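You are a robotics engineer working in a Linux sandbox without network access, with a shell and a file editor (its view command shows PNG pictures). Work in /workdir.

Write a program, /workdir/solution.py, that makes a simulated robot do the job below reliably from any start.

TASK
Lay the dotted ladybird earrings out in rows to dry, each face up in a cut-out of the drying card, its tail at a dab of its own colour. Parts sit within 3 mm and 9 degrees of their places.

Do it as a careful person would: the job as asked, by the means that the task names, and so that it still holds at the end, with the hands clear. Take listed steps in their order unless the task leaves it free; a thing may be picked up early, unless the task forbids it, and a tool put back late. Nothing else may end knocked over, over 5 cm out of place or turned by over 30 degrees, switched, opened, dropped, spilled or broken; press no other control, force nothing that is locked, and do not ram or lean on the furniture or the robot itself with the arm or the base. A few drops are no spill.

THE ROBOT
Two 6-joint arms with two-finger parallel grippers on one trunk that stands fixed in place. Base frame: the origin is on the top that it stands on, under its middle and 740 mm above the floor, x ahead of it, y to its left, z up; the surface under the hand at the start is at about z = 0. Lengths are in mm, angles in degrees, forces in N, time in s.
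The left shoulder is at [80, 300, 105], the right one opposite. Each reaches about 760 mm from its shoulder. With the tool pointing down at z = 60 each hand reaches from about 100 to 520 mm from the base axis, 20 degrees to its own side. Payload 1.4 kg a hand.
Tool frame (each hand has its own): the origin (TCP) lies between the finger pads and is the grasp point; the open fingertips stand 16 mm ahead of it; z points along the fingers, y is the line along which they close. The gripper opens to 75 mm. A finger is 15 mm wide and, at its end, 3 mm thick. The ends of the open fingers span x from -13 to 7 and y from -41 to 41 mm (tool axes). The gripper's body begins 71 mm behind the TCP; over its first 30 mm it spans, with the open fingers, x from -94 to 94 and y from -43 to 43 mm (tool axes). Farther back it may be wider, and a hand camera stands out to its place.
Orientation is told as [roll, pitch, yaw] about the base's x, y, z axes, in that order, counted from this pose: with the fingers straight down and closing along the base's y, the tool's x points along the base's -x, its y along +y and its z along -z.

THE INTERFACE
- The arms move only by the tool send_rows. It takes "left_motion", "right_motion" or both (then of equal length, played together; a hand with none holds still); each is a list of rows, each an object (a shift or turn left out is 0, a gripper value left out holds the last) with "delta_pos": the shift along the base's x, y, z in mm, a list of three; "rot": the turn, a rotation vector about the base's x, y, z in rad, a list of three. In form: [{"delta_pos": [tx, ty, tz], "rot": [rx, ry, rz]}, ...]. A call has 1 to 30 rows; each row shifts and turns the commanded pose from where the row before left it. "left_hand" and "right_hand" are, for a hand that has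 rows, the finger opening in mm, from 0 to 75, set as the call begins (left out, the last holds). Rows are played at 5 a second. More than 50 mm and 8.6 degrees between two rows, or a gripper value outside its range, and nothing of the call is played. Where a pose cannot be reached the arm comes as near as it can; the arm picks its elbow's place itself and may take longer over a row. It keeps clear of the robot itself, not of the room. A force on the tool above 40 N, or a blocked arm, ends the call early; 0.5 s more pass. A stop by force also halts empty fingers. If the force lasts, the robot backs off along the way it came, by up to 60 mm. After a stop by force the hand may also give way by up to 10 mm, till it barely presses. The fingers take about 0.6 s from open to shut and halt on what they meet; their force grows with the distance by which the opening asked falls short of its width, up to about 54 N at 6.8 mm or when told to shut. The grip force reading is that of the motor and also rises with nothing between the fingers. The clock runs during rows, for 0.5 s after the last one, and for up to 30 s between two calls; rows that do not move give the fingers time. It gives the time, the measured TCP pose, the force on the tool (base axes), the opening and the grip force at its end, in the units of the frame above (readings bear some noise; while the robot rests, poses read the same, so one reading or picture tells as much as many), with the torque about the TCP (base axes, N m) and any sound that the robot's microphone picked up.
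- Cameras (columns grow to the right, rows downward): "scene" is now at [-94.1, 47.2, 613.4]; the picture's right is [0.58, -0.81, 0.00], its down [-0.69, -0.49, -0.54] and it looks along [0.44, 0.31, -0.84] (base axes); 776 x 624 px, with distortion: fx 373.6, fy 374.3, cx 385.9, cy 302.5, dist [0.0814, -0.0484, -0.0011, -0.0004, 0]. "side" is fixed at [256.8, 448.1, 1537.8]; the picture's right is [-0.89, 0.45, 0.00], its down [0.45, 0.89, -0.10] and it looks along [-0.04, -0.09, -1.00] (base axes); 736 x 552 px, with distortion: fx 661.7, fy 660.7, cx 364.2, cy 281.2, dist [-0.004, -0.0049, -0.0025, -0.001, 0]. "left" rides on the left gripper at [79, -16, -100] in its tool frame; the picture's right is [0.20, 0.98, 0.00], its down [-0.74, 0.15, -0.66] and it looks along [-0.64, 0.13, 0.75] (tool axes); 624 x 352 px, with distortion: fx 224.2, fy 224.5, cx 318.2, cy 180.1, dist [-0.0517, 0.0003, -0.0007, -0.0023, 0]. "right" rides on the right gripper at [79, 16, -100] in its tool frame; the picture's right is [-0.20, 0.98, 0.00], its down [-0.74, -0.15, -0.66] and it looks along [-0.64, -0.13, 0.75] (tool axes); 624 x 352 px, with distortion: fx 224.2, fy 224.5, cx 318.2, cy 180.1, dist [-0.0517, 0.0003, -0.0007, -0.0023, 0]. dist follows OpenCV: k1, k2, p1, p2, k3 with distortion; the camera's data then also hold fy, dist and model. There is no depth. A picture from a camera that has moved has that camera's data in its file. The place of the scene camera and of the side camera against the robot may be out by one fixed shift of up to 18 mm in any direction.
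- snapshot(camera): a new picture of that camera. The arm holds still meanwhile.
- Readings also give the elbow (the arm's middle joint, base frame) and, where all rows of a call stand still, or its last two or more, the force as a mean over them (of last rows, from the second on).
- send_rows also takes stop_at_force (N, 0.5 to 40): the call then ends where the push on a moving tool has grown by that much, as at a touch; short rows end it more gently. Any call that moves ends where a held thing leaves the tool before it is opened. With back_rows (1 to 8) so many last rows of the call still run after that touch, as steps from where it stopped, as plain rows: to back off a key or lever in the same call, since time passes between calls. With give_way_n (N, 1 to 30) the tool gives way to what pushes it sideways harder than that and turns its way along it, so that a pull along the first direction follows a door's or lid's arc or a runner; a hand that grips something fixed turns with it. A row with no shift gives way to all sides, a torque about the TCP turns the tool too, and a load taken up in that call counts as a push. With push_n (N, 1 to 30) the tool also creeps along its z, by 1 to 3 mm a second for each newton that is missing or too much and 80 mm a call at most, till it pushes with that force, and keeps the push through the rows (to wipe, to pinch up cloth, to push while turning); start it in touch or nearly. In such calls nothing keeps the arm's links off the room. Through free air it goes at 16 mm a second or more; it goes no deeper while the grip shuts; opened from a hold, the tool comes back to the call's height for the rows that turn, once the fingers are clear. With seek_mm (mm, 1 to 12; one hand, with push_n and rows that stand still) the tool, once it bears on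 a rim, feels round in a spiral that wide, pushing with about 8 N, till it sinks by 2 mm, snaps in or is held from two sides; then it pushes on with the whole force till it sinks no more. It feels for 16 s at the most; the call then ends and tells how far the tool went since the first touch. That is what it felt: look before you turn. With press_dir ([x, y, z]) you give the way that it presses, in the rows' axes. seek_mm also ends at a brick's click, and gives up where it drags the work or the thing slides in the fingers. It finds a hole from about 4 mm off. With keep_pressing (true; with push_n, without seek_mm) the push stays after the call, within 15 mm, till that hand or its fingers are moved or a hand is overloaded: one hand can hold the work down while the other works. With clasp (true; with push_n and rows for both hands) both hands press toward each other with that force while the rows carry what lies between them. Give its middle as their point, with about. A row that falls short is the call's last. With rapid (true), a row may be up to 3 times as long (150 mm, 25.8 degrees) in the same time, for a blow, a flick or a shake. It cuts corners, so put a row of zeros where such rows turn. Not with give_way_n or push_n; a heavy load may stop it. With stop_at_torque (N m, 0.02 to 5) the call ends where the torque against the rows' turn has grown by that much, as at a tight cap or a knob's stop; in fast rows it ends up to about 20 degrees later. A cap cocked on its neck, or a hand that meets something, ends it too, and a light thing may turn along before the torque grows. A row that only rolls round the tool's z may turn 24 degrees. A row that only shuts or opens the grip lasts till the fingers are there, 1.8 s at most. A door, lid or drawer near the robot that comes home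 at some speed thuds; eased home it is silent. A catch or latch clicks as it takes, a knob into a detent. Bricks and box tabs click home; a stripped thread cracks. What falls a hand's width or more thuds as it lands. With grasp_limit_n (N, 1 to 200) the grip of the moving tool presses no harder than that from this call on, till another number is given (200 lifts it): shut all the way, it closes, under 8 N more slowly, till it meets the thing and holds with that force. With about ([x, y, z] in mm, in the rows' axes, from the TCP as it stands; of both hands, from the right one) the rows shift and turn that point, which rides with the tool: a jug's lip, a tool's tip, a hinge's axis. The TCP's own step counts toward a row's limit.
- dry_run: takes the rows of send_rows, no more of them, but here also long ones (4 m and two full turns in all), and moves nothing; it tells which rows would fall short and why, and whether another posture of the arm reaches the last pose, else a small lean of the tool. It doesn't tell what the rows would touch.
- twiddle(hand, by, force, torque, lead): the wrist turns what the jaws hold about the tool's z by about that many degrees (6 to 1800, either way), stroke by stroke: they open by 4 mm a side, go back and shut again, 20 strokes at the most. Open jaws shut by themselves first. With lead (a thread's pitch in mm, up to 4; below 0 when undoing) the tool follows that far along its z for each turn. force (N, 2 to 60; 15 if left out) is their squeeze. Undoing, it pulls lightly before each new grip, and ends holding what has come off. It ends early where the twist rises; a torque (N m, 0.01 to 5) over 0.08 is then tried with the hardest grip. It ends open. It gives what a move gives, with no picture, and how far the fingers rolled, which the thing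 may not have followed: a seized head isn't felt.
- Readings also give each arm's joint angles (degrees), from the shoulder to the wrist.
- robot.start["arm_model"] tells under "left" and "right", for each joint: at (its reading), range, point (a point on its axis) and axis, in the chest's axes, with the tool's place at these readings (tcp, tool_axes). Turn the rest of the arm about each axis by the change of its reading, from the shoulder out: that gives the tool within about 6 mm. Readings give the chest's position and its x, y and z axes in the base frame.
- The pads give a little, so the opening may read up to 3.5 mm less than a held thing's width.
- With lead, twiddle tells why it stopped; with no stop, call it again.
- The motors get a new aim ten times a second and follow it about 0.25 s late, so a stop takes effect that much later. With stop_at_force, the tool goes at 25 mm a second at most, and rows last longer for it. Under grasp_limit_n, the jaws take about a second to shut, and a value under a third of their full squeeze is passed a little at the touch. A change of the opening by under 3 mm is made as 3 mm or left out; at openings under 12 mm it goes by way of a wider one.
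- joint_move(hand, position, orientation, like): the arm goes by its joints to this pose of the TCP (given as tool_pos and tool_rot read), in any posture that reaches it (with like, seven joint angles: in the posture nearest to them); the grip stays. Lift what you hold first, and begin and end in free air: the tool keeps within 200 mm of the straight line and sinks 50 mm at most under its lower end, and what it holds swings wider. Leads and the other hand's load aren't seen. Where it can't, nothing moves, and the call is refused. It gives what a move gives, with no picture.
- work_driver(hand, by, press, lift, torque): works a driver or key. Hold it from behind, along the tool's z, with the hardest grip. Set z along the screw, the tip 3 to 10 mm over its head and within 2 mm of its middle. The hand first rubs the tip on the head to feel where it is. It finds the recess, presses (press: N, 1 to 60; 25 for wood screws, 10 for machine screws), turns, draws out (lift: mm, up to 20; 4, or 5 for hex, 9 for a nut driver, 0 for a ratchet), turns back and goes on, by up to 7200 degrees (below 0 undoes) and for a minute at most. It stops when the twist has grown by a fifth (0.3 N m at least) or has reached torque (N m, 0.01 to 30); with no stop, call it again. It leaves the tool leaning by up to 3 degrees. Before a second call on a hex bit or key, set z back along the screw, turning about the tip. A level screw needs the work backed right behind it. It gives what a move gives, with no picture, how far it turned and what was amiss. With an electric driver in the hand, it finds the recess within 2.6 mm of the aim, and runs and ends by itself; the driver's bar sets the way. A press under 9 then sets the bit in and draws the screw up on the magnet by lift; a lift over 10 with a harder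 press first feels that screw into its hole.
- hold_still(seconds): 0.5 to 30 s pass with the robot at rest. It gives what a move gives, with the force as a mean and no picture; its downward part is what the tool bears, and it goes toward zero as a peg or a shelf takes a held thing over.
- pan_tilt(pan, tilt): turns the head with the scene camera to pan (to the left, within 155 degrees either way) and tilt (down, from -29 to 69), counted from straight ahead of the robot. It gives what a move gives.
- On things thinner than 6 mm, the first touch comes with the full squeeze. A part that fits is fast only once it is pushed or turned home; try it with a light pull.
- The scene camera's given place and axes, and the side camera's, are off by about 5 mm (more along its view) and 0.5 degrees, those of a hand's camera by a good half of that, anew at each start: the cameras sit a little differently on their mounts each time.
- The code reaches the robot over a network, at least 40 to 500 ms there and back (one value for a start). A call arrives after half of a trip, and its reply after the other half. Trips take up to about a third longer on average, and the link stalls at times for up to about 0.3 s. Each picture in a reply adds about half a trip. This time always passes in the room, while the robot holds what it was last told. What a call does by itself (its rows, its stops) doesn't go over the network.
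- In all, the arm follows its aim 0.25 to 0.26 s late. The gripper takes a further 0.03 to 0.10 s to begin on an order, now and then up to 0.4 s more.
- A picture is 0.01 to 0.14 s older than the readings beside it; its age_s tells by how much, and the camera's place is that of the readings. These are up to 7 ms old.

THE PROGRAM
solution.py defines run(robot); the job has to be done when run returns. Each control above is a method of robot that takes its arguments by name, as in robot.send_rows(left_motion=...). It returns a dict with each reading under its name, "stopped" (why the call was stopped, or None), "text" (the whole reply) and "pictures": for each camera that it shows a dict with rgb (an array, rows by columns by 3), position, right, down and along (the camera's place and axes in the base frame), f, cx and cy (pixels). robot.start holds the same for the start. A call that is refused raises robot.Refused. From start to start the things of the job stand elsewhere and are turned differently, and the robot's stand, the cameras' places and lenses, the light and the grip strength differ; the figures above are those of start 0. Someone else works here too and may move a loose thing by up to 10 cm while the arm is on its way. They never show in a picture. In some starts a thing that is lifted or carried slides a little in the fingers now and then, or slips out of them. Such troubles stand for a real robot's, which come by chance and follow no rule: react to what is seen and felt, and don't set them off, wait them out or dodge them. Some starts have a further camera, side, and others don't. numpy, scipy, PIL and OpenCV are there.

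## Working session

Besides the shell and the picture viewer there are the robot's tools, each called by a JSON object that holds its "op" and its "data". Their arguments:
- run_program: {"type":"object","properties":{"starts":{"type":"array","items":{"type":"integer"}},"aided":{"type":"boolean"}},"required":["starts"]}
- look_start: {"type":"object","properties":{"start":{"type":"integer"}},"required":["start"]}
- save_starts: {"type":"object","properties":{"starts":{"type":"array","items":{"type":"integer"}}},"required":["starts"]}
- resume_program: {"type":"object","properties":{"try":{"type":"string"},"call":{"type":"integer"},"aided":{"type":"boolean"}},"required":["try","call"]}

Start 0 reads:
t: 0.0
left_tool_pos: [398.3, 294.1, 117.1]
left_tool_rot: [-0.6, 0.2, 0.1]
left_ft_force: [-0.3, 0.3, 1.1]
left_ft_torque: [-0.02, 0.0, 0.0]
left_opening: 75.0
left_finger_force: 0.0
left_joint angles: [0.6, 24.9, 0.0, 76.0, 79.2, 89.4, 0.7]
left_elbow: [191.0, 298.9, 345.0]
right_tool_pos: [398.4, -294.0, 125.1]
right_tool_rot: [0.6, 0.4, -0.2]
right_ft_force: [-0.2, 1.1, -0.2]
right_ft_torque: [-0.02, -0.03, -0.03]
right_opening: 75.0
right_finger_force: 0.1
right_joint angles: [0.6, 25.3, 0.0, 73.7, 81.5, 89.4, 0.8]
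right_elbow: [193.0, -298.9, 343.9]
chest position: [0.3, 0.0, 105.0]
chest axes: [[1.0, 0.0, 0.0], [0.0, 1.0, 0.0], [0.0, 0.0, 1.0]]
head pan, tilt: [35.6, 57.5]
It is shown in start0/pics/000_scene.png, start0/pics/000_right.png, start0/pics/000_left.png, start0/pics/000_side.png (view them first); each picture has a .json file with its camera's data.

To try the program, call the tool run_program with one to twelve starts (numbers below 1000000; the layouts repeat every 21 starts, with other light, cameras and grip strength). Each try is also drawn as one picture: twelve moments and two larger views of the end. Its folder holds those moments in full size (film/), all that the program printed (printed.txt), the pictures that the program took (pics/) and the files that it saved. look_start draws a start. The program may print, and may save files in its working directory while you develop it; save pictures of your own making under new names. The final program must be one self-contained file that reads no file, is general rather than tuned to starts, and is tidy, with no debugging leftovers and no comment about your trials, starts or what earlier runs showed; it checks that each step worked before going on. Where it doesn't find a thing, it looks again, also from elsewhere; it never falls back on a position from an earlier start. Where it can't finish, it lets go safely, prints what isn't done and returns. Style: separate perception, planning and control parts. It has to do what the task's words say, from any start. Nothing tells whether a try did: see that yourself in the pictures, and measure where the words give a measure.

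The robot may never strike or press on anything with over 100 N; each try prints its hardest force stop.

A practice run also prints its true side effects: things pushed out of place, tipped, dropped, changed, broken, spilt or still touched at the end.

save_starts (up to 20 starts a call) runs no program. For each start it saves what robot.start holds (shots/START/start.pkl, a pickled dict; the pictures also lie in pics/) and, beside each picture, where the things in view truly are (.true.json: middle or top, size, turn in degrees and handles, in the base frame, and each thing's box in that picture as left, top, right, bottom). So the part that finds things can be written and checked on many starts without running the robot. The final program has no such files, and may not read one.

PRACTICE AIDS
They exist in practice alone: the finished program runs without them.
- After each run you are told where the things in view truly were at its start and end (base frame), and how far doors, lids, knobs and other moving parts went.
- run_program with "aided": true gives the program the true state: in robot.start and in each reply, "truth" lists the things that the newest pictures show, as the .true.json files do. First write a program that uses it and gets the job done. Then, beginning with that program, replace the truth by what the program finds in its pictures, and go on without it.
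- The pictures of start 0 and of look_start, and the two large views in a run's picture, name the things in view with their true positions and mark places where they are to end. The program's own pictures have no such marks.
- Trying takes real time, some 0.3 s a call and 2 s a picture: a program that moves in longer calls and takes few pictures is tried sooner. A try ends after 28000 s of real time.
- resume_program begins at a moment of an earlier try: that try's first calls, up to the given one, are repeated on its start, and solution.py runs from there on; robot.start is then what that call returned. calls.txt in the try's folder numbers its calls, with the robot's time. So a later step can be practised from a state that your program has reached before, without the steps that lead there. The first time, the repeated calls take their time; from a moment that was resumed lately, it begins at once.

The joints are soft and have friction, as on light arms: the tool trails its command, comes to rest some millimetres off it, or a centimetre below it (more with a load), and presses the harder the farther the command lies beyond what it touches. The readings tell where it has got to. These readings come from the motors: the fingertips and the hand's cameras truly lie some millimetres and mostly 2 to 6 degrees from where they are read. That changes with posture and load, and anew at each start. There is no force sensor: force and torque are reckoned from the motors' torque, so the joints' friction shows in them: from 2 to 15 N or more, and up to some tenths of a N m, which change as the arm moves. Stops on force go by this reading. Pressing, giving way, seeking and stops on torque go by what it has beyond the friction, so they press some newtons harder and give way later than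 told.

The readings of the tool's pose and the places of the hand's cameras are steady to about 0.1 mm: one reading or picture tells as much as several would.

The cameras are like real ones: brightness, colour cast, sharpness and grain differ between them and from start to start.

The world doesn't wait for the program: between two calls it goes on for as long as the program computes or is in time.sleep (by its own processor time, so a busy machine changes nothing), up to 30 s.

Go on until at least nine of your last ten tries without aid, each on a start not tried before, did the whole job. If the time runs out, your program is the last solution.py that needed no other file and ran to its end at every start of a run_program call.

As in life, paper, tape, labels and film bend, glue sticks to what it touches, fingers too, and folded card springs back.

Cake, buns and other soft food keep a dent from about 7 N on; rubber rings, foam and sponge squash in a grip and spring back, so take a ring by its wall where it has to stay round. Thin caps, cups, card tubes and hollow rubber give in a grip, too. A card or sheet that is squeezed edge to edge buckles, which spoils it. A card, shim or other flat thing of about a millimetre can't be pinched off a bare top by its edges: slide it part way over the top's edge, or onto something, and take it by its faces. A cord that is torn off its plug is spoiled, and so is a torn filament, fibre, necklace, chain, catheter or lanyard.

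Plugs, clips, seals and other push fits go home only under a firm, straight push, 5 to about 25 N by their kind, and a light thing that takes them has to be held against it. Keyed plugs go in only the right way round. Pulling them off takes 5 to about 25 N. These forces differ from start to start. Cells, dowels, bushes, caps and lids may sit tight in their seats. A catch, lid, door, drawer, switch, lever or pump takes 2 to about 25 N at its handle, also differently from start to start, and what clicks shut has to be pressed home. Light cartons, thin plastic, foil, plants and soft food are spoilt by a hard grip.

```bash
cd /workdir; ls -laR . | head -50; for f in start0/pics/*.json; do echo $f; cat $f; echo; done; nproc; free -g; python3 -c "import cv2, scipy, numpy; print(cv2.__version__, scipy.__version__, numpy.__version__)"
```

```text
.:
total 16
drwxr-xr-x  4 agent agent 4096 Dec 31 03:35 .
drwxr-xr-x 22 root  root  4096 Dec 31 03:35 ..
drwxr-xr-x  2 agent agent 4096 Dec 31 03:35 pics
drwxr-xr-x  3 agent agent 4096 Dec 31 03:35 start0

./pics:
total 8
drwxr-xr-x 2 agent agent 4096 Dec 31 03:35 .
drwxr-xr-x 4 agent agent 4096 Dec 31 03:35 ..

./start0:
total 12
drwxr-xr-x 3 agent agent 4096 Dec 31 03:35 .
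drwxr-xr-x 4 agent agent 4096 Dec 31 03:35 ..
drwxr-xr-x 2 agent agent 4096 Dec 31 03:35 pics

./start0/pics:
total 1820
drwxr-xr-x 2 agent agent   4096 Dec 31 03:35 .
drwxr-xr-x 3 agent agent   4096 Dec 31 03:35 ..
-rw-r--r-- 1 agent agent    275 Jan  1  1970 000_left.json
-rw-r--r-- 1 agent agent 330261 Jan  1  1970 000_left.png
-rw-r--r-- 1 agent agent    277 Jan  1  1970 000_right.json
-rw-r--r-- 1 agent agent 280735 Jan  1  1970 000_right.png
-rw-r--r-- 1 agent agent    273 Jan  1  1970 000_scene.json
-rw-r--r-- 1 agent agent 681283 Jan  1  1970 000_scene.png
-rw-r--r-- 1 agent agent    274 Jan  1  1970 000_side.json
-rw-r--r-- 1 agent agent 537827 Jan  1  1970 000_side.png
start0/pics/000_left.json
{"position": [320.0, 279.2, 217.1], "right": [-0.206, 0.9784, -0.0117], "down": [0.7389, 0.1634, 0.6536], "along": [0.6414, 0.1261, -0.7567], "f": 224.2, "cx": 318.2, "cy": 180.1, "fy": 224.5, "dist": [-0.0517, 0.0003, -0.0007, -0.0023, 0], "model": "radial", "age_s": 0.087}
start0/pics/000_right.json
{"position": [320.7, -278.7, 225.9], "right": [0.2054, 0.9786, 0.0089], "down": [0.7418, -0.1616, 0.6508], "along": [0.6383, -0.1271, -0.7592], "f": 224.2, "cx": 318.2, "cy": 180.1, "fy": 224.5, "dist": [-0.0517, 0.0003, -0.0007, -0.0023, 0], "model": "radial", "age_s": 0.094}
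start0/pics/000_scene.json
{"position": [-94.1, 47.2, 613.4], "right": [0.5817, -0.8134, 0.0], "down": [-0.6857, -0.4904, -0.5379], "along": [0.4375, 0.3129, -0.843], "f": 373.6, "cx": 385.9, "cy": 302.5, "fy": 374.3, "dist": [0.0814, -0.0484, -0.0011, -0.0004, 0], "model": "radial", "age_s": 0.104}
start0/pics/000_side.json
{"position": [256.8, 448.1, 1537.8], "right": [-0.8918, 0.4524, 0.0], "down": [0.4503, 0.8877, -0.0964], "along": [-0.0436, -0.086, -0.9953], "f": 661.7, "cx": 364.2, "cy": 281.2, "fy": 660.7, "dist": [-0.004, -0.0049, -0.0025, -0.001, 0], "model": "radial", "age_s": 0.106}
2
               total        used        free      shared  buff/cache   available
Mem:               3           0           3           0           0           3
Swap:              0           0           0
4.12.0 1.16.1 2.3.5
```

View /workdir/start0/pics/000_scene.png

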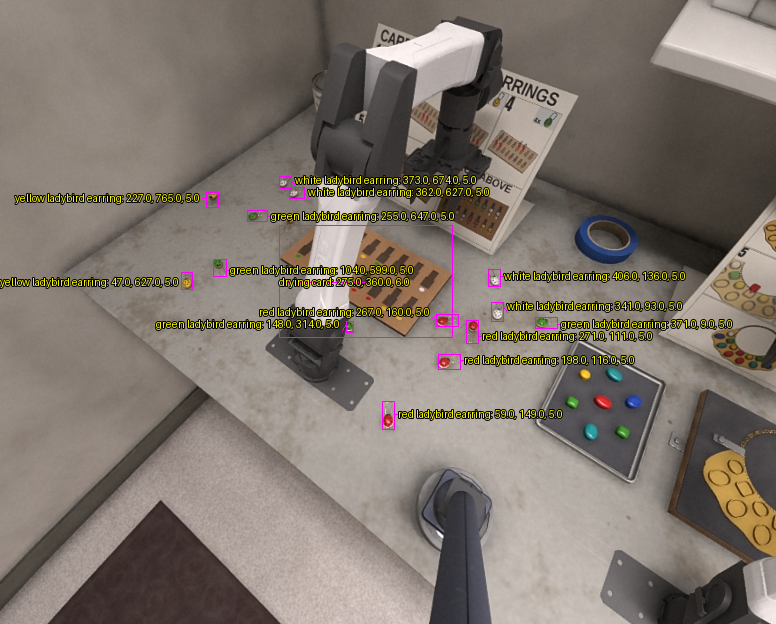

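View /workdir/start0/pics/000_right.png

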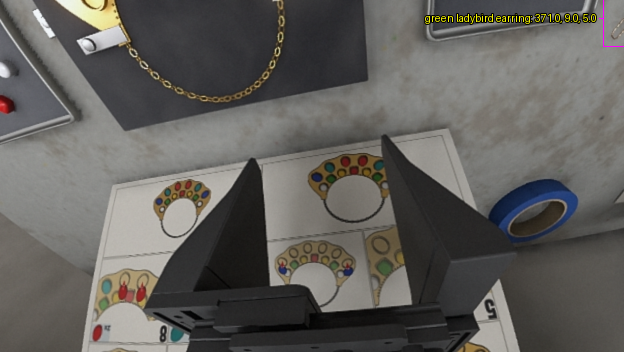

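View /workdir/start0/pics/000_left.png

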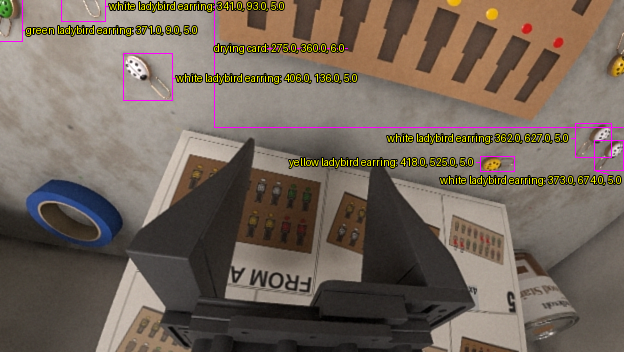

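View /workdir/start0/pics/000_side.png

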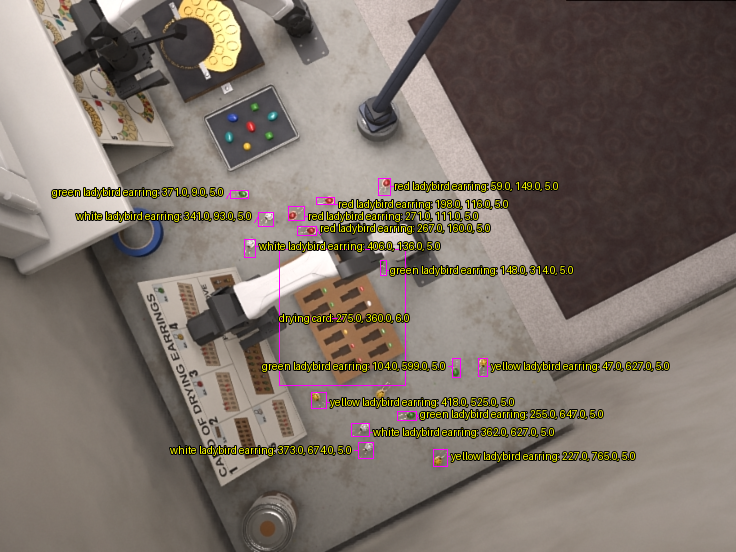

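{"op": "save_starts", "data": {"starts": [0,1,2,3,4,5,6,7,8,9,10,11,12,13,14,15,16,17,18,19]}}

```text
shots/0: start.pkl, pics/000_scene.true.json, pics/000_right.true.json, pics/000_left.true.json, pics/000_side.true.json
shots/1: start.pkl, pics/000_scene.true.json, pics/000_right.true.json, pics/000_left.true.json, pics/000_side.true.json
shots/2: start.pkl, pics/000_scene.true.json, pics/000_right.true.json, pics/000_left.true.json, pics/000_side.true.json
shots/3: start.pkl, pics/000_scene.true.json, pics/000_right.true.json, pics/000_left.true.json, pics/000_side.true.json
shots/4: start.pkl, pics/000_scene.true.json, pics/000_right.true.json, pics/000_left.true.json, pics/000_side.true.json
shots/5: start.pkl, pics/000_scene.true.json, pics/000_right.true.json, pics/000_left.true.json, pics/000_side.true.json
shots/6: start.pkl, pics/000_scene.true.json, pics/000_right.true.json, pics/000_left.true.json, pics/000_side.true.json
shots/7: start.pkl, pics/000_scene.true.json, pics/000_right.true.json, pics/000_left.true.json, pics/000_side.true.json
shots/8: start.pkl, pics/000_scene.true.json, pics/000_right.true.json, pics/000_left.true.json, pics/000_side.true.json
shots/9: start.pkl, pics/000_scene.true.json, pics/000_right.true.json, pics/000_left.true.json, pics/000_side.true.json
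shots/10: start.pkl, pics/000_scene.true.json, pics/000_right.true.json, pics/000_left.true.json, pics/000_side.true.json
shots/11: start.pkl, pics/000_scene.true.json, pics/000_right.true.json, pics/000_left.true.json, pics/000_side.true.json
shots/12: start.pkl, pics/000_scene.true.json, pics/000_right.true.json, pics/000_left.true.json, pics/000_side.true.json
shots/13: start.pkl, pics/000_scene.true.json, pics/000_right.true.json, pics/000_left.true.json, pics/000_side.true.json
shots/14: start.pkl, pics/000_scene.true.json, pics/000_right.true.json, pics/000_left.true.json, pics/000_side.true.json
shots/15: start.pkl, pics/000_scene.true.json, pics/000_right.true.json, pics/000_left.true.json, pics/000_side.true.json
shots/16: start.pkl, pics/000_scene.true.json, pics/000_right.true.json, pics/000_left.true.json, pics/000_side.true.json
shots/17: start.pkl, pics/000_scene.true.json, pics/000_right.true.json, pics/000_left.true.json, pics/000_side.true.json
shots/18: start.pkl, pics/000_scene.true.json, pics/000_right.true.json, pics/000_left.true.json, pics/000_side.true.json
shots/19: start.pkl, pics/000_scene.true.json, pics/000_right.true.json, pics/000_left.true.json, pics/000_side.true.json
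```

{"op": "save_starts", "data": {"starts": [20,21,22,42]}}

```text
shots/20: start.pkl, pics/000_scene.true.json, pics/000_right.true.json, pics/000_left.true.json, pics/000_side.true.json
shots/21: start.pkl, pics/000_scene.true.json, pics/000_right.true.json, pics/000_left.true.json, pics/000_side.true.json
shots/22: start.pkl, pics/000_scene.true.json, pics/000_right.true.json, pics/000_left.true.json, pics/000_side.true.json
shots/42: start.pkl, pics/000_scene.true.json, pics/000_right.true.json, pics/000_left.true.json, pics/000_side.true.json
```

```bash
cd /workdir; ls shots/0 shots/0/pics; cat shots/0/pics/000_side.true.json; echo; python3 -c "
import pickle
d=pickle.load(open('shots/0/start.pkl','rb'))
for k,v in d.items():
    if k=='pictures':
        for c,p in v.items(): print(c,{a:(b if a!='rgb' else b.shape) for a,b in p.items()})
    else: print(k,':',v)
"
```

```text
shots/0:
pics
start.pkl

shots/0/pics:
000_left.json
000_left.png
000_left.true.json
000_right.json
000_right.png
000_right.true.json
000_scene.json
000_scene.png
000_scene.true.json
000_side.json
000_side.png
000_side.true.json
{"time_s": 0.0, "things": [{"name": "drying card", "centre": [275.0, 360.0, 6.0], "size": [310.0, 170.0, 11.0], "yaw": -90.0, "tilt": 0, "foot_top_z": [0.0, 11.0], "box": [279, 249, 405, 385]}, {"name": "red ladybird earring", "centre": [198.0, 116.0, 5.0], "size": [18.0, 44.0, 10.0], "yaw": -117.0, "tilt": 0, "foot_top_z": [0.0, 10.0], "box": [316, 197, 334, 204]}, {"name": "red ladybird earring", "centre": [59.0, 149.0, 5.0], "size": [18.0, 44.0, 10.0], "yaw": -59.0, "tilt": 0, "foot_top_z": [0.0, 10.0], "box": [378, 178, 390, 195]}, {"name": "yellow ladybird earring", "centre": [227.0, 765.0, 5.0], "size": [18.0, 44.0, 10.0], "yaw": 116.0, "tilt": 0, "foot_top_z":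 [0.0, 10.0], "box": [433, 449, 447, 466]}, {"name": "yellow ladybird earring", "centre": [47.0, 627.0, 5.0], "size": [18.0, 44.0, 10.0], "yaw": -42.0, "tilt": 0, "foot_top_z": [0.0, 10.0], "box": [478, 358, 487, 376]}, {"name": "green ladybird earring", "centre": [148.0, 314.0, 5.0], "size": [18.0, 44.0, 10.0], "yaw": -7.0, "tilt": 0, "foot_top_z": [0.0, 10.0], "box": [380, 260, 386, 275]}, {"name": "green ladybird earring", "centre": [255.0, 647.0, 5.0], "size": [18.0, 44.0, 10.0], "yaw": -103.0, "tilt": 0, "foot_top_z": [0.0, 10.0], "box": [397, 411, 416, 420]}, {"name": "white ladybird earring", "centre": [406.0, 136.0, 5.0], "size": [18.0, 44.0, 10.0], "yaw": -47.0, "tilt": 0, "foot_top_z": [0.0, 10.0], "box": [244, 239, 255, 257]}, {"name": "white ladybird earring", "centre": [373.0, 674.0, 5.0], "size": [18.0, 44.0, 10.0], "yaw": -73.0, "tilt": 0, "foot_top_z": [0.0, 10.0], "box": [358, 442, 373, 458]}, {"name": "green ladybird earring", "centre": [371.0, 9.0, 5.0], "size": [18.0, 44.0, 10.0], "yaw": -126.0, "tilt": 0, "foot_top_z": [0.0, 10.0], "box": [230, 190, 248, 198]}, {"name": "green ladybird earring", "centre": [104.0, 599.0, 5.0], "size": [18.0, 44.0, 10.0], "yaw": 157.0, "tilt": 0, "foot_top_z": [0.0, 10.0], "box": [452, 358, 460, 377]}, {"name": "white ladybird earring", "centre": [341.0, 93.0, 5.0], "size": [18.0, 44.0, 10.0], "yaw": -74.0, "tilt": 0, "foot_top_z": [0.0, 10.0], "box": [258, 212, 273, 226]}, {"name": "white ladybird earring", "centre": [362.0, 627.0, 5.0], "size": [18.0, 44.0, 10.0], "yaw": -87.0, "tilt": 0, "foot_top_z": [0.0, 10.0], "box": [351, 423, 369, 436]}, {"name": "red ladybird earring", "centre": [271.0, 111.0, 5.0], "size": [18.0, 44.0, 10.0], "yaw": 107.0, "tilt": 0, "foot_top_z": [0.0, 10.0], "box": [288, 206, 304, 220]}, {"name":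 "red ladybird earring", "centre": [267.0, 160.0, 5.0], "size": [18.0, 44.0, 10.0], "yaw": -121.0, "tilt": 0, "foot_top_z": [0.0, 10.0], "box": [297, 226, 316, 235]}, {"name": "yellow ladybird earring", "centre": [418.0, 525.0, 5.0], "size": [18.0, 44.0, 10.0], "yaw": 12.0, "tilt": 0, "foot_top_z": [0.0, 10.0], "box": [311, 392, 326, 408]}]}
stopped : None
text : t: 0.0
left_tool_pos: [398.3, 294.1, 117.1]
left_tool_rot: [-0.6, 0.2, 0.1]
left_ft_force: [-0.3, 0.3, 1.1]
left_ft_torque: [-0.02, 0.0, 0.0]
left_opening: 75.0
left_finger_force: 0.0
left_joint angles: [0.6, 24.9, 0.0, 76.0, 79.2, 89.4, 0.7]
left_elbow: [191.0, 298.9, 345.0]
right_tool_pos: [398.4, -294.0, 125.1]
right_tool_rot: [0.6, 0.4, -0.2]
right_ft_force: [-0.2, 1.1, -0.2]
right_ft_torque: [-0.02, -0.03, -0.03]
right_opening: 75.0
right_finger_force: 0.1
right_joint angles: [0.6, 25.3, 0.0, 73.7, 81.5, 89.4, 0.8]
right_elbow: [193.0, -298.9, 343.9]
chest position: [0.3, 0.0, 105.0]
chest axes: [[1.0, 0.0, 0.0], [0.0, 1.0, 0.0], [0.0, 0.0, 1.0]]
head pan, tilt: [35.6, 57.5]
t : 0.0
left_tool_pos : [398.3, 294.1, 117.1]
left_tool_rot : [-0.6, 0.2, 0.1]
left_ft_force : [-0.3, 0.3, 1.1]
left_ft_torque : [-0.02, 0.0, 0.0]
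left_opening : 75.0
left_finger_force : 0.0
left_joint angles : [0.6, 24.9, 0.0, 76.0, 79.2, 89.4, 0.7]
left_elbow : [191.0, 298.9, 345.0]
right_tool_pos : [398.4, -294.0, 125.1]
right_tool_rot : [0.6, 0.4, -0.2]
right_ft_force : [-0.2, 1.1, -0.2]
right_ft_torque : [-0.02, -0.03, -0.03]
right_opening : 75.0
right_finger_force : 0.1
right_joint angles : [0.6, 25.3, 0.0, 73.7, 81.5, 89.4, 0.8]
right_elbow : [193.0, -298.9, 343.9]
chest position : [0.3, 0.0, 105.0]
chest axes : [[1.0, 0.0, 0.0], [0.0, 1.0, 0.0], [0.0, 0.0, 1.0]]
head pan, tilt : [35.6, 57.5]
scene {'position': array([-94.1,  47.2, 613.4]), 'right': array([ 0.5817, -0.8134,  0.    ]), 'down': array([-0.6857, -0.4904, -0.5379]), 'along': array([ 0.4375,  0.3129, -0.843 ]), 'f': 373.6, 'cx': 385.9, 'cy': 302.5, 'fy': 374.3, 'dist': array([ 0.0814, -0.0484, -0.0011, -0.0004,  0.    ]), 'model': 'radial', 'age_s': 0.104, 'rgb': (624, 776, 3)}
right {'position': array([ 320.7, -278.7,  225.9]), 'right': array([0.2054, 0.9786, 0.0089]), 'down': array([ 0.7418, -0.1616,  0.6508]), 'along': array([ 0.6383, -0.1271, -0.7592]), 'f': 224.2, 'cx': 318.2, 'cy': 180.1, 'fy': 224.5, 'dist': array([-0.0517,  0.0003, -0.0007, -0.0023,  0.    ]), 'model': 'radial', 'age_s': 0.094, 'rgb': (352, 624, 3)}
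left {'position': array([320. , 279.2, 217.1]), 'right': array([-0.206 ,  0.9784, -0.0117]), 'down': array([0.7389, 0.1634, 0.6536]), 'along': array([ 0.6414,  0.1261, -0.7567]), 'f': 224.2, 'cx': 318.2, 'cy': 180.1, 'fy': 224.5, 'dist': array([-0.0517,  0.0003, -0.0007, -0.0023,  0.    ]), 'model': 'radial', 'age_s': 0.087, 'rgb': (352, 624, 3)}
side {'position': array([ 256.8,  448.1, 1537.8]), 'right': array([-0.8918,  0.4524,  0.    ]), 'down': array([ 0.4503,  0.8877, -0.0964]), 'along': array([-0.0436, -0.086 , -0.9953]), 'f': 661.7, 'cx': 364.2, 'cy': 281.2, 'fy': 660.7, 'dist': array([-0.004 , -0.0049, -0.0025, -0.001 ,  0.    ]), 'model': 'radial', 'age_s': 0.106, 'rgb': (552, 736, 3)}
arm_model : {'left': {'at': [0.58, 24.89, 0.0, 76.0, 79.25, 89.36, 0.69], 'range': [[-148.0, 173.0], [-88.0, 118.0], [0.0, 0.0], [2.0, 175.0], [-88.0, 88.0], [2.0, 178.0], [-118.0, 118.0]], 'point': [[60.0, 300.0, -40.9], [80.0, 299.8, 0.0], [80.0, 299.8, 0.0], [191.1, 298.7, 239.5], [443.0, 296.1, 252.1], [482.3, 295.7, 178.0], [442.7, 295.8, 142.8]], 'axis': [[0.0, 0.0, -1.0], [0.0101, 1.0, 0.0], [0.0, 0.0, 0.0], [0.0101, 1.0, 0.0], [0.0101, 1.0, 0.0], [0.9999, -0.0101, -0.0025], [0.0026, 0.0111, 0.9999]], 'slides': [False, False, False, False, False, False, False], 'tcp': [398.4, 294.2, 12.0], 'tool_axes': [[-1.0, -0.0019, 0.0026], [-0.002, 0.9999, -0.0111], [-0.0026, -0.0111, -0.9999]]}, 'right': {'at': [0.56, 25.27, 0.0, 73.68, 81.45, 89.35, 0.8], 'range': [[-148.0, 173.0], [-88.0, 118.0], [0.0, 0.0], [2.0, 175.0], [-88.0, 88.0], [2.0, 178.0], [-118.0, 118.0]], 'point': [[60.0, -300.0, -40.9], [80.0, -299.8, 0.0], [80.0, -299.8, 0.0], [192.7, -298.7, 238.8], [444.0, -296.2, 260.0], [483.0, -295.9, 185.7], [443.3, -295.9, 150.7]], 'axis': [[0.0, 0.0, 1.0], [-0.0098, 1.0, 0.0],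 [0.0, 0.0, 0.0], [-0.0098, 1.0, 0.0], [-0.0098, 1.0, 0.0], [-0.9999, -0.0098, 0.0069], [-0.007, 0.0112, -0.9999]], 'slides': [False, False, False, False, False, False, False], 'tcp': [398.4, -294.2, 20.0], 'tool_axes': [[-1.0, 0.0041, 0.007], [0.0042, 0.9999, 0.0112], [-0.007, 0.0112, -0.9999]]}}
```

```bash
cd /workdir; mkdir -p dev; cat > dev/summ.py <<'E'
import pickle, json, glob, os, numpy as np
for s in list(range(23))+[42]:
    d=pickle.load(open(f'shots/{s}/start.pkl','rb'))
    th={}
    for f in glob.glob(f'shots/{s}/pics/*.true.json'):
        for t in json.load(open(f))['things']:
            th[(t['name'],tuple(t['centre']))]=t
    print('==',s,list(d['pictures']), d['left_tool_pos'], d['right_tool_pos'], d['head pan, tilt'], d['chest position'])
    names={}
    for (n,c),t in th.items():
        if 'ladybird' in n: names.setdefault(n,[]).append(t)
        else: print('   ',n,c,t['size'],t['yaw'])
    for n,l in sorted(names.items()):
        print('   ',n,len(l),l[0]['size'],[(int(t['centre'][0]),int(t['centre'][1]),int(t['yaw']))+((t['tilt'],) if t['tilt'] else ()) for t in l])
E
python3 dev/summ.py
```

```text
== 0 ['scene', 'right', 'left', 'side'] [398.3, 294.1, 117.1] [398.4, -294.0, 125.1] [35.6, 57.5] [0.3, 0.0, 105.0]
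    drying card (275.0, 360.0, 6.0) [310.0, 170.0, 11.0] -90.0
    green ladybird earring 4 [18.0, 44.0, 10.0] [(148, 314, -7), (255, 647, -103), (371, 9, -126), (104, 599, 157)]
    red ladybird earring 4 [18.0, 44.0, 10.0] [(198, 116, -117), (59, 149, -59), (271, 111, 107), (267, 160, -121)]
    white ladybird earring 4 [18.0, 44.0, 10.0] [(406, 136, -47), (373, 674, -73), (341, 93, -74), (362, 627, -87)]
    yellow ladybird earring 3 [18.0, 44.0, 10.0] [(227, 765, 116), (47, 627, -42), (418, 525, 12)]
== 1 ['scene', 'right', 'left', 'side'] [397.7, 293.7, 118.6] [397.8, -294.6, 126.0] [10.7, 56.2] [-0.0, -0.1, 105.0]
    drying card (263.0, 59.0, 6.0) [310.0, 170.0, 11.0] -92.0
    green ladybird earring 4 [18.0, 44.0, 10.0] [(120, -165, 34), (267, 431, -128), (441, -201, -93), (166, 285, 144)]
    red ladybird earring 4 [18.0, 44.0, 10.0] [(272, -143, -135), (178, -210, 154), (314, -228, -70), (336, -171, 43)]
    white ladybird earring 4 [18.0, 44.0, 10.0] [(396, -2, 89), (408, 364, 107), (413, -148, 165), (376, 265, -87)]
    yellow ladybird earring 3 [18.0, 44.0, 10.0] [(234, 367, 129), (169, 427, -130), (388, 204, -18)]
== 2 ['scene', 'right', 'left', 'side'] [397.8, 293.3, 108.1] [398.2, -295.0, 125.0] [13.9, 61.9] [0.0, 0.1, 105.0]
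    drying card (276.0, 6.0, 6.0) [310.0, 170.0, 11.0] -87.0
    green ladybird earring 4 [18.0, 44.0, 10.0] [(91, -131, -41), (295, 420, 77), (476, -268, -116), (-29, 129, 21)]
    red ladybird earring 4 [18.0, 44.0, 10.0] [(281, -232, -156), (201, -222, -40), (195, -295, -110), (388, -233, 36)]
    white ladybird earring 4 [18.0, 44.0, 10.0] [(429, -121, -32), (418, 248, -78), (372, -310, -89), (338, 230, 7)]
    yellow ladybird earring 3 [18.0, 44.0, 10.0] [(314, 313, -143), (187, 252, -157), (436, 31, 144)]
== 3 ['scene', 'right', 'left', 'side'] [397.4, 294.4, 117.3] [397.8, -295.1, 125.1] [17.5, 66.9] [-0.0, 0.1, 105.0]
    drying card (275.0, 160.0, 6.0) [310.0, 170.0, 11.0] -90.0
    green ladybird earring 4 [18.0, 44.0, 10.0] [(120, 115, -148), (231, 464, 52), (411, -109, 121), (132, 249, 142)]
    red ladybird earring 4 [18.0, 44.0, 10.0] [(263, -49, -156), (114, -178, 77), (188, -168, 124), (319, -56, -136)]
    white ladybird earring 4 [18.0, 44.0, 10.0] [(420, -45, -32), (352, 437, -2), (325, -164, -13), (423, 294, -58)]
    yellow ladybird earring 3 [18.0, 44.0, 10.0] [(405, 547, 51), (-10, 353, -24), (412, 368, -73)]
== 4 ['scene', 'right', 'left', 'side'] [397.8, 293.8, 118.0] [398.4, -294.9, 124.6] [9.2, 62.2] [0.0, 0.0, 104.8]
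    drying card (242.0, 78.0, 6.0) [310.0, 170.0, 11.0] 2.0
    green ladybird earring 4 [18.0, 44.0, 10.0] [(158, -71, 166), (270, 394, -85), (439, -160, -140), (296, 207, 34)]
    red ladybird earring 4 [18.0, 44.0, 10.0] [(335, -57, 175), (68, -132, -112), (242, -229, -63), (361, -126, 96)]
    white ladybird earring 4 [18.0, 44.0, 10.0] [(442, 15, -171), (410, 456, -76), (257, -155, 5), (231, 205, -60)]
    yellow ladybird earring 3 [18.0, 44.0, 10.0] [(341, 392, -149), (447, 285, -99), (225, 277, -29)]
== 5 ['scene', 'right', 'left', 'side'] [396.9, 294.0, 116.9] [397.9, -294.5, 124.7] [10.9, 65.2] [0.0, 0.0, 105.1]
    drying card (244.0, 61.0, 6.0) [310.0, 170.0, 11.0] -93.0
    green ladybird earring 4 [18.0, 44.0, 10.0] [(82, -99, 20), (270, 330, -56), (382, -305, -29), (198, 320, 56)]
    red ladybird earring 4 [18.0, 44.0, 10.0] [(240, -197, -135), (156, -241, 43), (204, -317, -87), (316, -157, -133)]
    white ladybird earring 4 [18.0, 44.0, 10.0] [(402, -76, -96), (359, 392, 64), (269, -265, 176), (381, 183, -69)]
    yellow ladybird earring 3 [18.0, 44.0, 10.0] [(359, 342, -66), (283, 400, 9), (340, 273, -35)]
== 6 ['scene', 'right', 'left', 'side'] [397.6, 294.2, 117.0] [397.8, -294.2, 124.3] [-1.9, 60.4] [0.0, 0.1, 105.3]
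    drying card (245.0, 2.0, 6.0) [310.0, 170.0, 11.0] 12.0
    green ladybird earring 4 [18.0, 44.0, 10.0] [(265, -217, 149), (260, 280, -166), (527, -301, 60), (154, 189, -169)]
    red ladybird earring 3 [18.0, 44.0, 10.0] [(204, -182, 77), (231, -303, 174), (367, -197, -87)]
    white ladybird earring 4 [18.0, 44.0, 10.0] [(442, -237, 81), (455, 322, -60), (340, -317, 5), (352, 169, 13)]
    yellow ladybird earring 4 [18.0, 44.0, 10.0] [(387, 355, 13), (338, 246, -99), (438, 166, -36), (239, 229, 93)]
== 7 ['scene', 'right', 'left', 'side'] [397.7, 294.0, 110.9] [398.8, -294.4, 124.4] [39.2, 60.2] [-0.1, -0.0, 105.1]
    drying card (261.0, 342.0, 6.0) [310.0, 170.0, 11.0] -90.0
    green ladybird earring 4 [18.0, 44.0, 10.0] [(89, 110, -25), (277, 634, 29), (449, 39, 95), (21, 433, -5)]
    red ladybird earring 4 [18.0, 44.0, 10.0] [(293, 141, -120), (127, 219, -77), (165, 107, 139), (435, 130, -158)]
    white ladybird earring 4 [18.0, 44.0, 10.0] [(389, 149, 1), (430, 581, -93), (393, 34, 172), (355, 556, -63)]
    yellow ladybird earring 3 [18.0, 44.0, 10.0] [(354, 682, -107), (157, 606, 170), (425, 454, 178)]
== 8 ['scene', 'right', 'left', 'side'] [398.0, 293.9, 117.7] [398.3, -296.3, 125.1] [5.3, 59.9] [0.2, -0.1, 105.1]
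    drying card (251.0, -1.0, 6.0) [310.0, 170.0, 11.0] 172.0
    green ladybird earring 4 [18.0, 44.0, 10.0] [(148, -153, 45), (200, 208, -133), (397, -397, -20), (126, 184, -104)]
    red ladybird earring 4 [18.0, 44.0, 10.0] [(275, -183, 101), (234, -327, 20), (345, -302, 66), (359, -158, 150)]
    white ladybird earring 4 [18.0, 44.0, 10.0] [(428, -190, -120), (267, 350, -132), (319, -373, 126), (343, 166, -9)]
    yellow ladybird earring 3 [18.0, 44.0, 10.0] [(351, 230, -166), (43, 172, 176), (389, 146, -159)]
== 9 ['scene', 'right', 'left', 'side'] [397.7, 294.1, 119.4] [306.2, -295.0, 126.9] [37.2, 65.9] [0.0, -0.0, 105.0]
    drying card (223.0, 306.0, 6.0) [310.0, 170.0, 11.0] -93.0
    green ladybird earring 4 [18.0, 44.0, 10.0] [(59, 141, 56), (186, 609, -164), (457, -41, -102), (55, 511, -2)]
    red ladybird earring 4 [18.0, 44.0, 10.0] [(167, 77, -150), (84, -10, -105), (215, -41, -93), (336, 79, -107)]
    white ladybird earring 4 [18.0, 44.0, 10.0] [(348, 168, 178), (265, 640, 168), (229, 69, -42), (298, 506, -39)]
    yellow ladybird earring 3 [18.0, 44.0, 10.0] [(319, 649, -115), (15, 439, 41), (355, 325, -52)]
== 10 ['scene', 'right', 'left', 'side'] [397.9, 293.8, 129.4] [305.9, -295.9, 126.9] [35.4, 60.6] [0.1, 0.0, 104.9]
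    drying card (225.0, 410.0, 6.0) [310.0, 170.0, 11.0] -90.0
    green ladybird earring 4 [18.0, 44.0, 10.0] [(129, 173, -162), (283, 682, -124), (356, 84, -71), (15, 446, 113)]
    red ladybird earring 4 [18.0, 44.0, 10.0] [(254, 199, -130), (74, 87, 156), (227, 103, 63), (326, 144, 166)]
    white ladybird earring 4 [18.0, 44.0, 10.0] [(361, 294, 4), (389, 656, -158), (176, 188, -12), (281, 610, -58)]
    yellow ladybird earring 3 [18.0, 44.0, 10.0] [(215, 756, -22), (88, 620, -106), (357, 544, 21)]
== 11 ['scene', 'right', 'left', 'side'] [397.5, 293.2, 120.7] [397.5, -294.0, 126.6] [18.9, 64.9] [0.0, 0.0, 104.9]
    drying card (275.0, 160.0, 6.0) [310.0, 170.0, 11.0] -90.0
    green ladybird earring 4 [18.0, 44.0, 10.0] [(93, -31, -126), (180, 510, 73), (442, -185, -66), (127, 239, 146)]
    red ladybird earring 4 [18.0, 44.0, 10.0] [(276, -53, -146), (30, -146, -134), (355, -149, -44), (359, -66, -134)]
    white ladybird earring 4 [18.0, 44.0, 10.0] [(458, -64, 74), (373, 487, 76), (263, -178, 98), (321, 367, 103)]
    yellow ladybird earring 3 [18.0, 44.0, 10.0] [(221, 418, -175), (164, 393, 162), (437, 259, 122)]
== 12 ['scene', 'right', 'left', 'side'] [158.5, 538.2, 117.6] [306.0, -295.1, 127.2] [25.0, 61.5] [-0.0, -0.1, 104.8]
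    drying card (234.0, 198.0, 6.0) [310.0, 170.0, 11.0] -90.0
    green ladybird earring 4 [18.0, 44.0, 10.0] [(-38, 142, -141), (120, 542, -95), (365, -118, -108), (-53, 415, -51)]
    red ladybird earring 4 [18.0, 44.0, 10.0] [(157, -47, 103), (43, -139, -165), (252, -123, -84), (235, -18, -127)]
    white ladybird earring 4 [18.0, 44.0, 10.0] [(365, 52, -56), (460, 484, -111), (249, -74, -115), (325, 448, -72)]
    yellow ladybird earring 3 [18.0, 44.0, 10.0] [(280, 561, -1), (103, 424, 81), (363, 387, -102)]
== 13 ['scene', 'right', 'left', 'side'] [397.0, 294.8, 118.0] [397.1, -294.7, 125.5] [32.8, 61.0] [0.1, 0.2, 105.1]
    drying card (247.0, 361.0, 6.0) [310.0, 170.0, 11.0] -89.0
    green ladybird earring 4 [18.0, 44.0, 10.0] [(88, 86, 86), (241, 627, -100), (475, 45, -163), (189, 577, -172)]
    red ladybird earring 4 [18.0, 44.0, 10.0] [(157, 130, -138), (242, 89, 56), (278, 11, 76), (406, 196, 73)]
    white ladybird earring 4 [18.0, 44.0, 10.0] [(324, 114, 1), (439, 630, -52), (399, 38, -106), (369, 569, -63)]
    yellow ladybird earring 3 [18.0, 44.0, 10.0] [(339, 678, -135), (111, 607, 133), (396, 408, -101)]
== 14 ['scene', 'right', 'left', 'side'] [397.8, 294.8, 116.9] [397.8, -294.6, 124.5] [34.6, 59.0] [-0.1, 0.0, 104.9]
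    drying card (270.0, 351.0, 6.0) [310.0, 170.0, 11.0] -90.0
    green ladybird earring 4 [18.0, 44.0, 10.0] [(104, 176, 79), (293, 696, -106), (413, 21, -118), (68, 476, -144)]
    red ladybird earring 4 [18.0, 44.0, 10.0] [(275, 141, -153), (24, 157, -141), (281, 43, 154), (358, 156, -123)]
    white ladybird earring 4 [18.0, 44.0, 10.0] [(449, 129, -68), (510, 705, -70), (446, 84, -94), (231, 565, -156)]
    yellow ladybird earring 3 [18.0, 44.0, 10.0] [(198, 769, -142), (145, 623, 153), (378, 599, -148)]
== 15 ['scene', 'right', 'left', 'side'] [398.1, 294.2, 117.2] [398.4, -294.0, 125.2] [-2.4, 59.3] [-0.0, 0.2, 105.0]
    drying card (261.0, -48.0, 6.0) [310.0, 170.0, 11.0] -90.0
    green ladybird earring 3 [18.0, 44.0, 10.0] [(293, 331, 150), (347, -317, -6), (141, 76, -156)]
    red ladybird earring 4 [18.0, 44.0, 10.0] [(395, -128, -111), (258, -254, -127), (238, -339, -70), (345, -260, -121)]
    white ladybird earring 4 [18.0, 44.0, 10.0] [(412, -201, -8), (445, 325, 137), (402, -337, -106), (385, 207, -89)]
    yellow ladybird earring 4 [18.0, 44.0, 10.0] [(340, 256, -130), (169, 320, -61), (445, 93, -174), (172, 182, -43)]
== 16 ['scene', 'right', 'left', 'side'] [397.1, 293.6, 117.5] [397.7, -295.1, 124.6] [5.2, 64.4] [-0.1, 0.0, 104.8]
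    drying card (297.0, -28.0, 6.0) [310.0, 170.0, 11.0] -91.0
    green ladybird earring 4 [18.0, 44.0, 10.0] [(86, -141, 47), (342, 251, -76), (377, -317, -148), (134, 6, -93)]
    red ladybird earring 4 [18.0, 44.0, 10.0] [(155, -121, -93), (226, -305, -148), (215, -361, -67), (373, -241, -103)]
    white ladybird earring 4 [18.0, 44.0, 10.0] [(442, -202, 127), (480, 316, -41), (496, -303, 94), (367, 167, -46)]
    yellow ladybird earring 3 [18.0, 44.0, 10.0] [(342, 305, 108), (218, 232, 24), (432, 160, -151)]
== 17 ['scene', 'right', 'left', 'side'] [398.1, 294.8, 117.3] [398.0, -294.1, 124.7] [25.0, 67.1] [-0.0, -0.1, 104.9]
    drying card (215.0, 235.0, 6.0) [310.0, 170.0, 11.0] 86.0
    green ladybird earring 4 [18.0, 44.0, 10.0] [(35, 89, 28), (292, 551, -7), (449, -40, 153), (99, 465, -70)]
    red ladybird earring 4 [18.0, 44.0, 10.0] [(250, 4, -22), (166, -68, -129), (278, -99, 103), (347, 85, -170)]
    white ladybird earring 4 [18.0, 44.0, 10.0] [(507, 25, -72), (363, 635, 179), (342, -41, 151), (368, 390, -162)]
    yellow ladybird earring 3 [18.0, 44.0, 10.0] [(403, 553, 30), (305, 624, 49), (388, 487, -108)]
== 18 ['scene', 'right', 'left', 'side'] [397.8, 294.4, 118.2] [397.1, -294.1, 125.7] [-4.5, 60.1] [0.1, -0.2, 104.9]
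    drying card (332.0, -28.0, 6.0) [310.0, 170.0, 11.0] -87.0
    green ladybird earring 4 [18.0, 44.0, 10.0] [(175, -204, -167), (326, 227, -95), (444, -372, 67), (112, 105, 4)]
    red ladybird earring 4 [18.0, 44.0, 10.0] [(275, -233, 90), (224, -278, 127), (378, -346, -69), (346, -240, 86)]
    white ladybird earring 4 [18.0, 44.0, 10.0] [(422, -231, -56), (439, 288, -142), (414, -280, -87), (390, 167, 77)]
    yellow ladybird earring 3 [18.0, 44.0, 10.0] [(329, 283, 29), (225, 233, -168), (465, 223, 29)]
== 19 ['scene', 'right', 'left', 'side'] [397.1, 294.2, 117.6] [398.3, -294.3, 125.3] [-1.1, 61.3] [-0.0, -0.1, 105.0]
    drying card (241.0, -42.0, 6.0) [310.0, 170.0, 11.0] -101.0
    green ladybird earring 4 [18.0, 44.0, 10.0] [(52, -145, 122), (306, 290, -103), (496, -282, 37), (78, 52, -146)]
    red ladybird earring 4 [18.0, 44.0, 10.0] [(265, -275, -141), (134, -337, -93), (278, -348, -162), (368, -254, -69)]
    white ladybird earring 4 [18.0, 44.0, 10.0] [(423, -232, -1), (388, 280, 126), (355, -324, 103), (405, 125, -78)]
    yellow ladybird earring 3 [18.0, 44.0, 10.0] [(264, 365, 34), (182, 266, 83), (378, 178, -119)]
== 20 ['scene', 'right', 'left', 'side'] [397.8, 293.6, 118.2] [397.6, -294.5, 125.5] [1.8, 61.5] [-0.2, -0.0, 105.0]
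    drying card (239.0, -47.0, 6.0) [310.0, 170.0, 11.0] 137.0
    green ladybird earring 4 [18.0, 44.0, 10.0] [(207, -249, -127), (230, 313, -68), (411, -314, 87), (208, 187, 162)]
    red ladybird earring 4 [18.0, 44.0, 10.0] [(272, -282, -129), (179, -313, -8), (279, -343, 154), (335, -272, -139)]
    white ladybird earring 4 [18.0, 44.0, 10.0] [(408, -269, -56), (395, 356, 80), (439, -368, 9), (379, 247, -124)]
    yellow ladybird earring 3 [18.0, 44.0, 10.0] [(477, 189, -91), (53, 160, -125), (292, 240, -76)]
== 21 ['scene', 'right', 'left', 'side'] [398.3, 294.4, 116.9] [398.5, -294.1, 125.0] [47.8, 50.6] [-0.0, -0.0, 105.0]
    drying card (275.0, 360.0, 6.0) [310.0, 170.0, 11.0] -90.0
    green ladybird earring 4 [18.0, 44.0, 10.0] [(148, 314, -7), (255, 647, -103), (371, 9, -126), (104, 599, 157)]
    red ladybird earring 4 [18.0, 44.0, 10.0] [(198, 116, -117), (59, 149, -59), (271, 111, 107), (267, 160, -121)]
    white ladybird earring 4 [18.0, 44.0, 10.0] [(406, 136, -47), (373, 674, -73), (341, 93, -74), (362, 627, -87)]
    yellow ladybird earring 3 [18.0, 44.0, 10.0] [(227, 765, 116), (47, 627, -42), (418, 525, 12)]
== 22 ['scene', 'right', 'left', 'side'] [397.7, 293.5, 118.7] [397.8, -294.7, 126.0] [16.9, 68.1] [-0.0, 0.2, 105.1]
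    drying card (263.0, 59.0, 6.0) [310.0, 170.0, 11.0] -92.0
    green ladybird earring 4 [18.0, 44.0, 10.0] [(120, -165, 34), (267, 431, -128), (441, -201, -93), (166, 285, 144)]
    red ladybird earring 4 [18.0, 44.0, 10.0] [(272, -143, -135), (178, -210, 154), (314, -228, -70), (336, -171, 43)]
    white ladybird earring 4 [18.0, 44.0, 10.0] [(396, -2, 89), (408, 364, 107), (413, -148, 165), (376, 265, -87)]
    yellow ladybird earring 3 [18.0, 44.0, 10.0] [(234, 367, 129), (388, 204, -18), (294, 298, -58)]
== 42 ['scene', 'right', 'left', 'side'] [398.6, 294.1, 116.9] [398.4, -294.1, 125.2] [36.7, 56.9] [-0.0, -0.0, 105.1]
    drying card (275.0, 360.0, 6.0) [310.0, 170.0, 11.0] -90.0
    green ladybird earring 4 [18.0, 44.0, 10.0] [(148, 314, -7), (255, 647, -103), (371, 9, -126), (104, 599, 157)]
    red ladybird earring 4 [18.0, 44.0, 10.0] [(198, 116, -117), (59, 149, -59), (271, 111, 107), (267, 160, -121)]
    white ladybird earring 4 [18.0, 44.0, 10.0] [(406, 136, -47), (373, 674, -73), (341, 93, -74), (362, 627, -87)]
    yellow ladybird earring 3 [18.0, 44.0, 10.0] [(227, 765, 116), (47, 627, -42), (418, 525, 12)]
```

```bash
cd /workdir; cat > dev/mont.py <<'E'
import cv2, numpy as np, pickle
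ims=[]
for s in range(21):
    d=pickle.load(open(f'shots/{s}/start.pkl','rb'))
    im=d['pictures']['scene']['rgb'][:,:,::-1].copy()
    im=cv2.resize(im,(620,500))
    cv2.putText(im,str(s),(10,40),0,1.2,(0,255,255),2)
    ims.append(im)
while len(ims)%6: ims.append(np.zeros_like(ims[0]))
for k in range(0,len(ims),6):
    cv2.imwrite(f'dev/m{k//6}.png',np.vstack([np.hstack(ims[k:k+3]),np.hstack(ims[k+3:k+6])]))
E
python3 dev/mont.py
```

```text
(no output)
```

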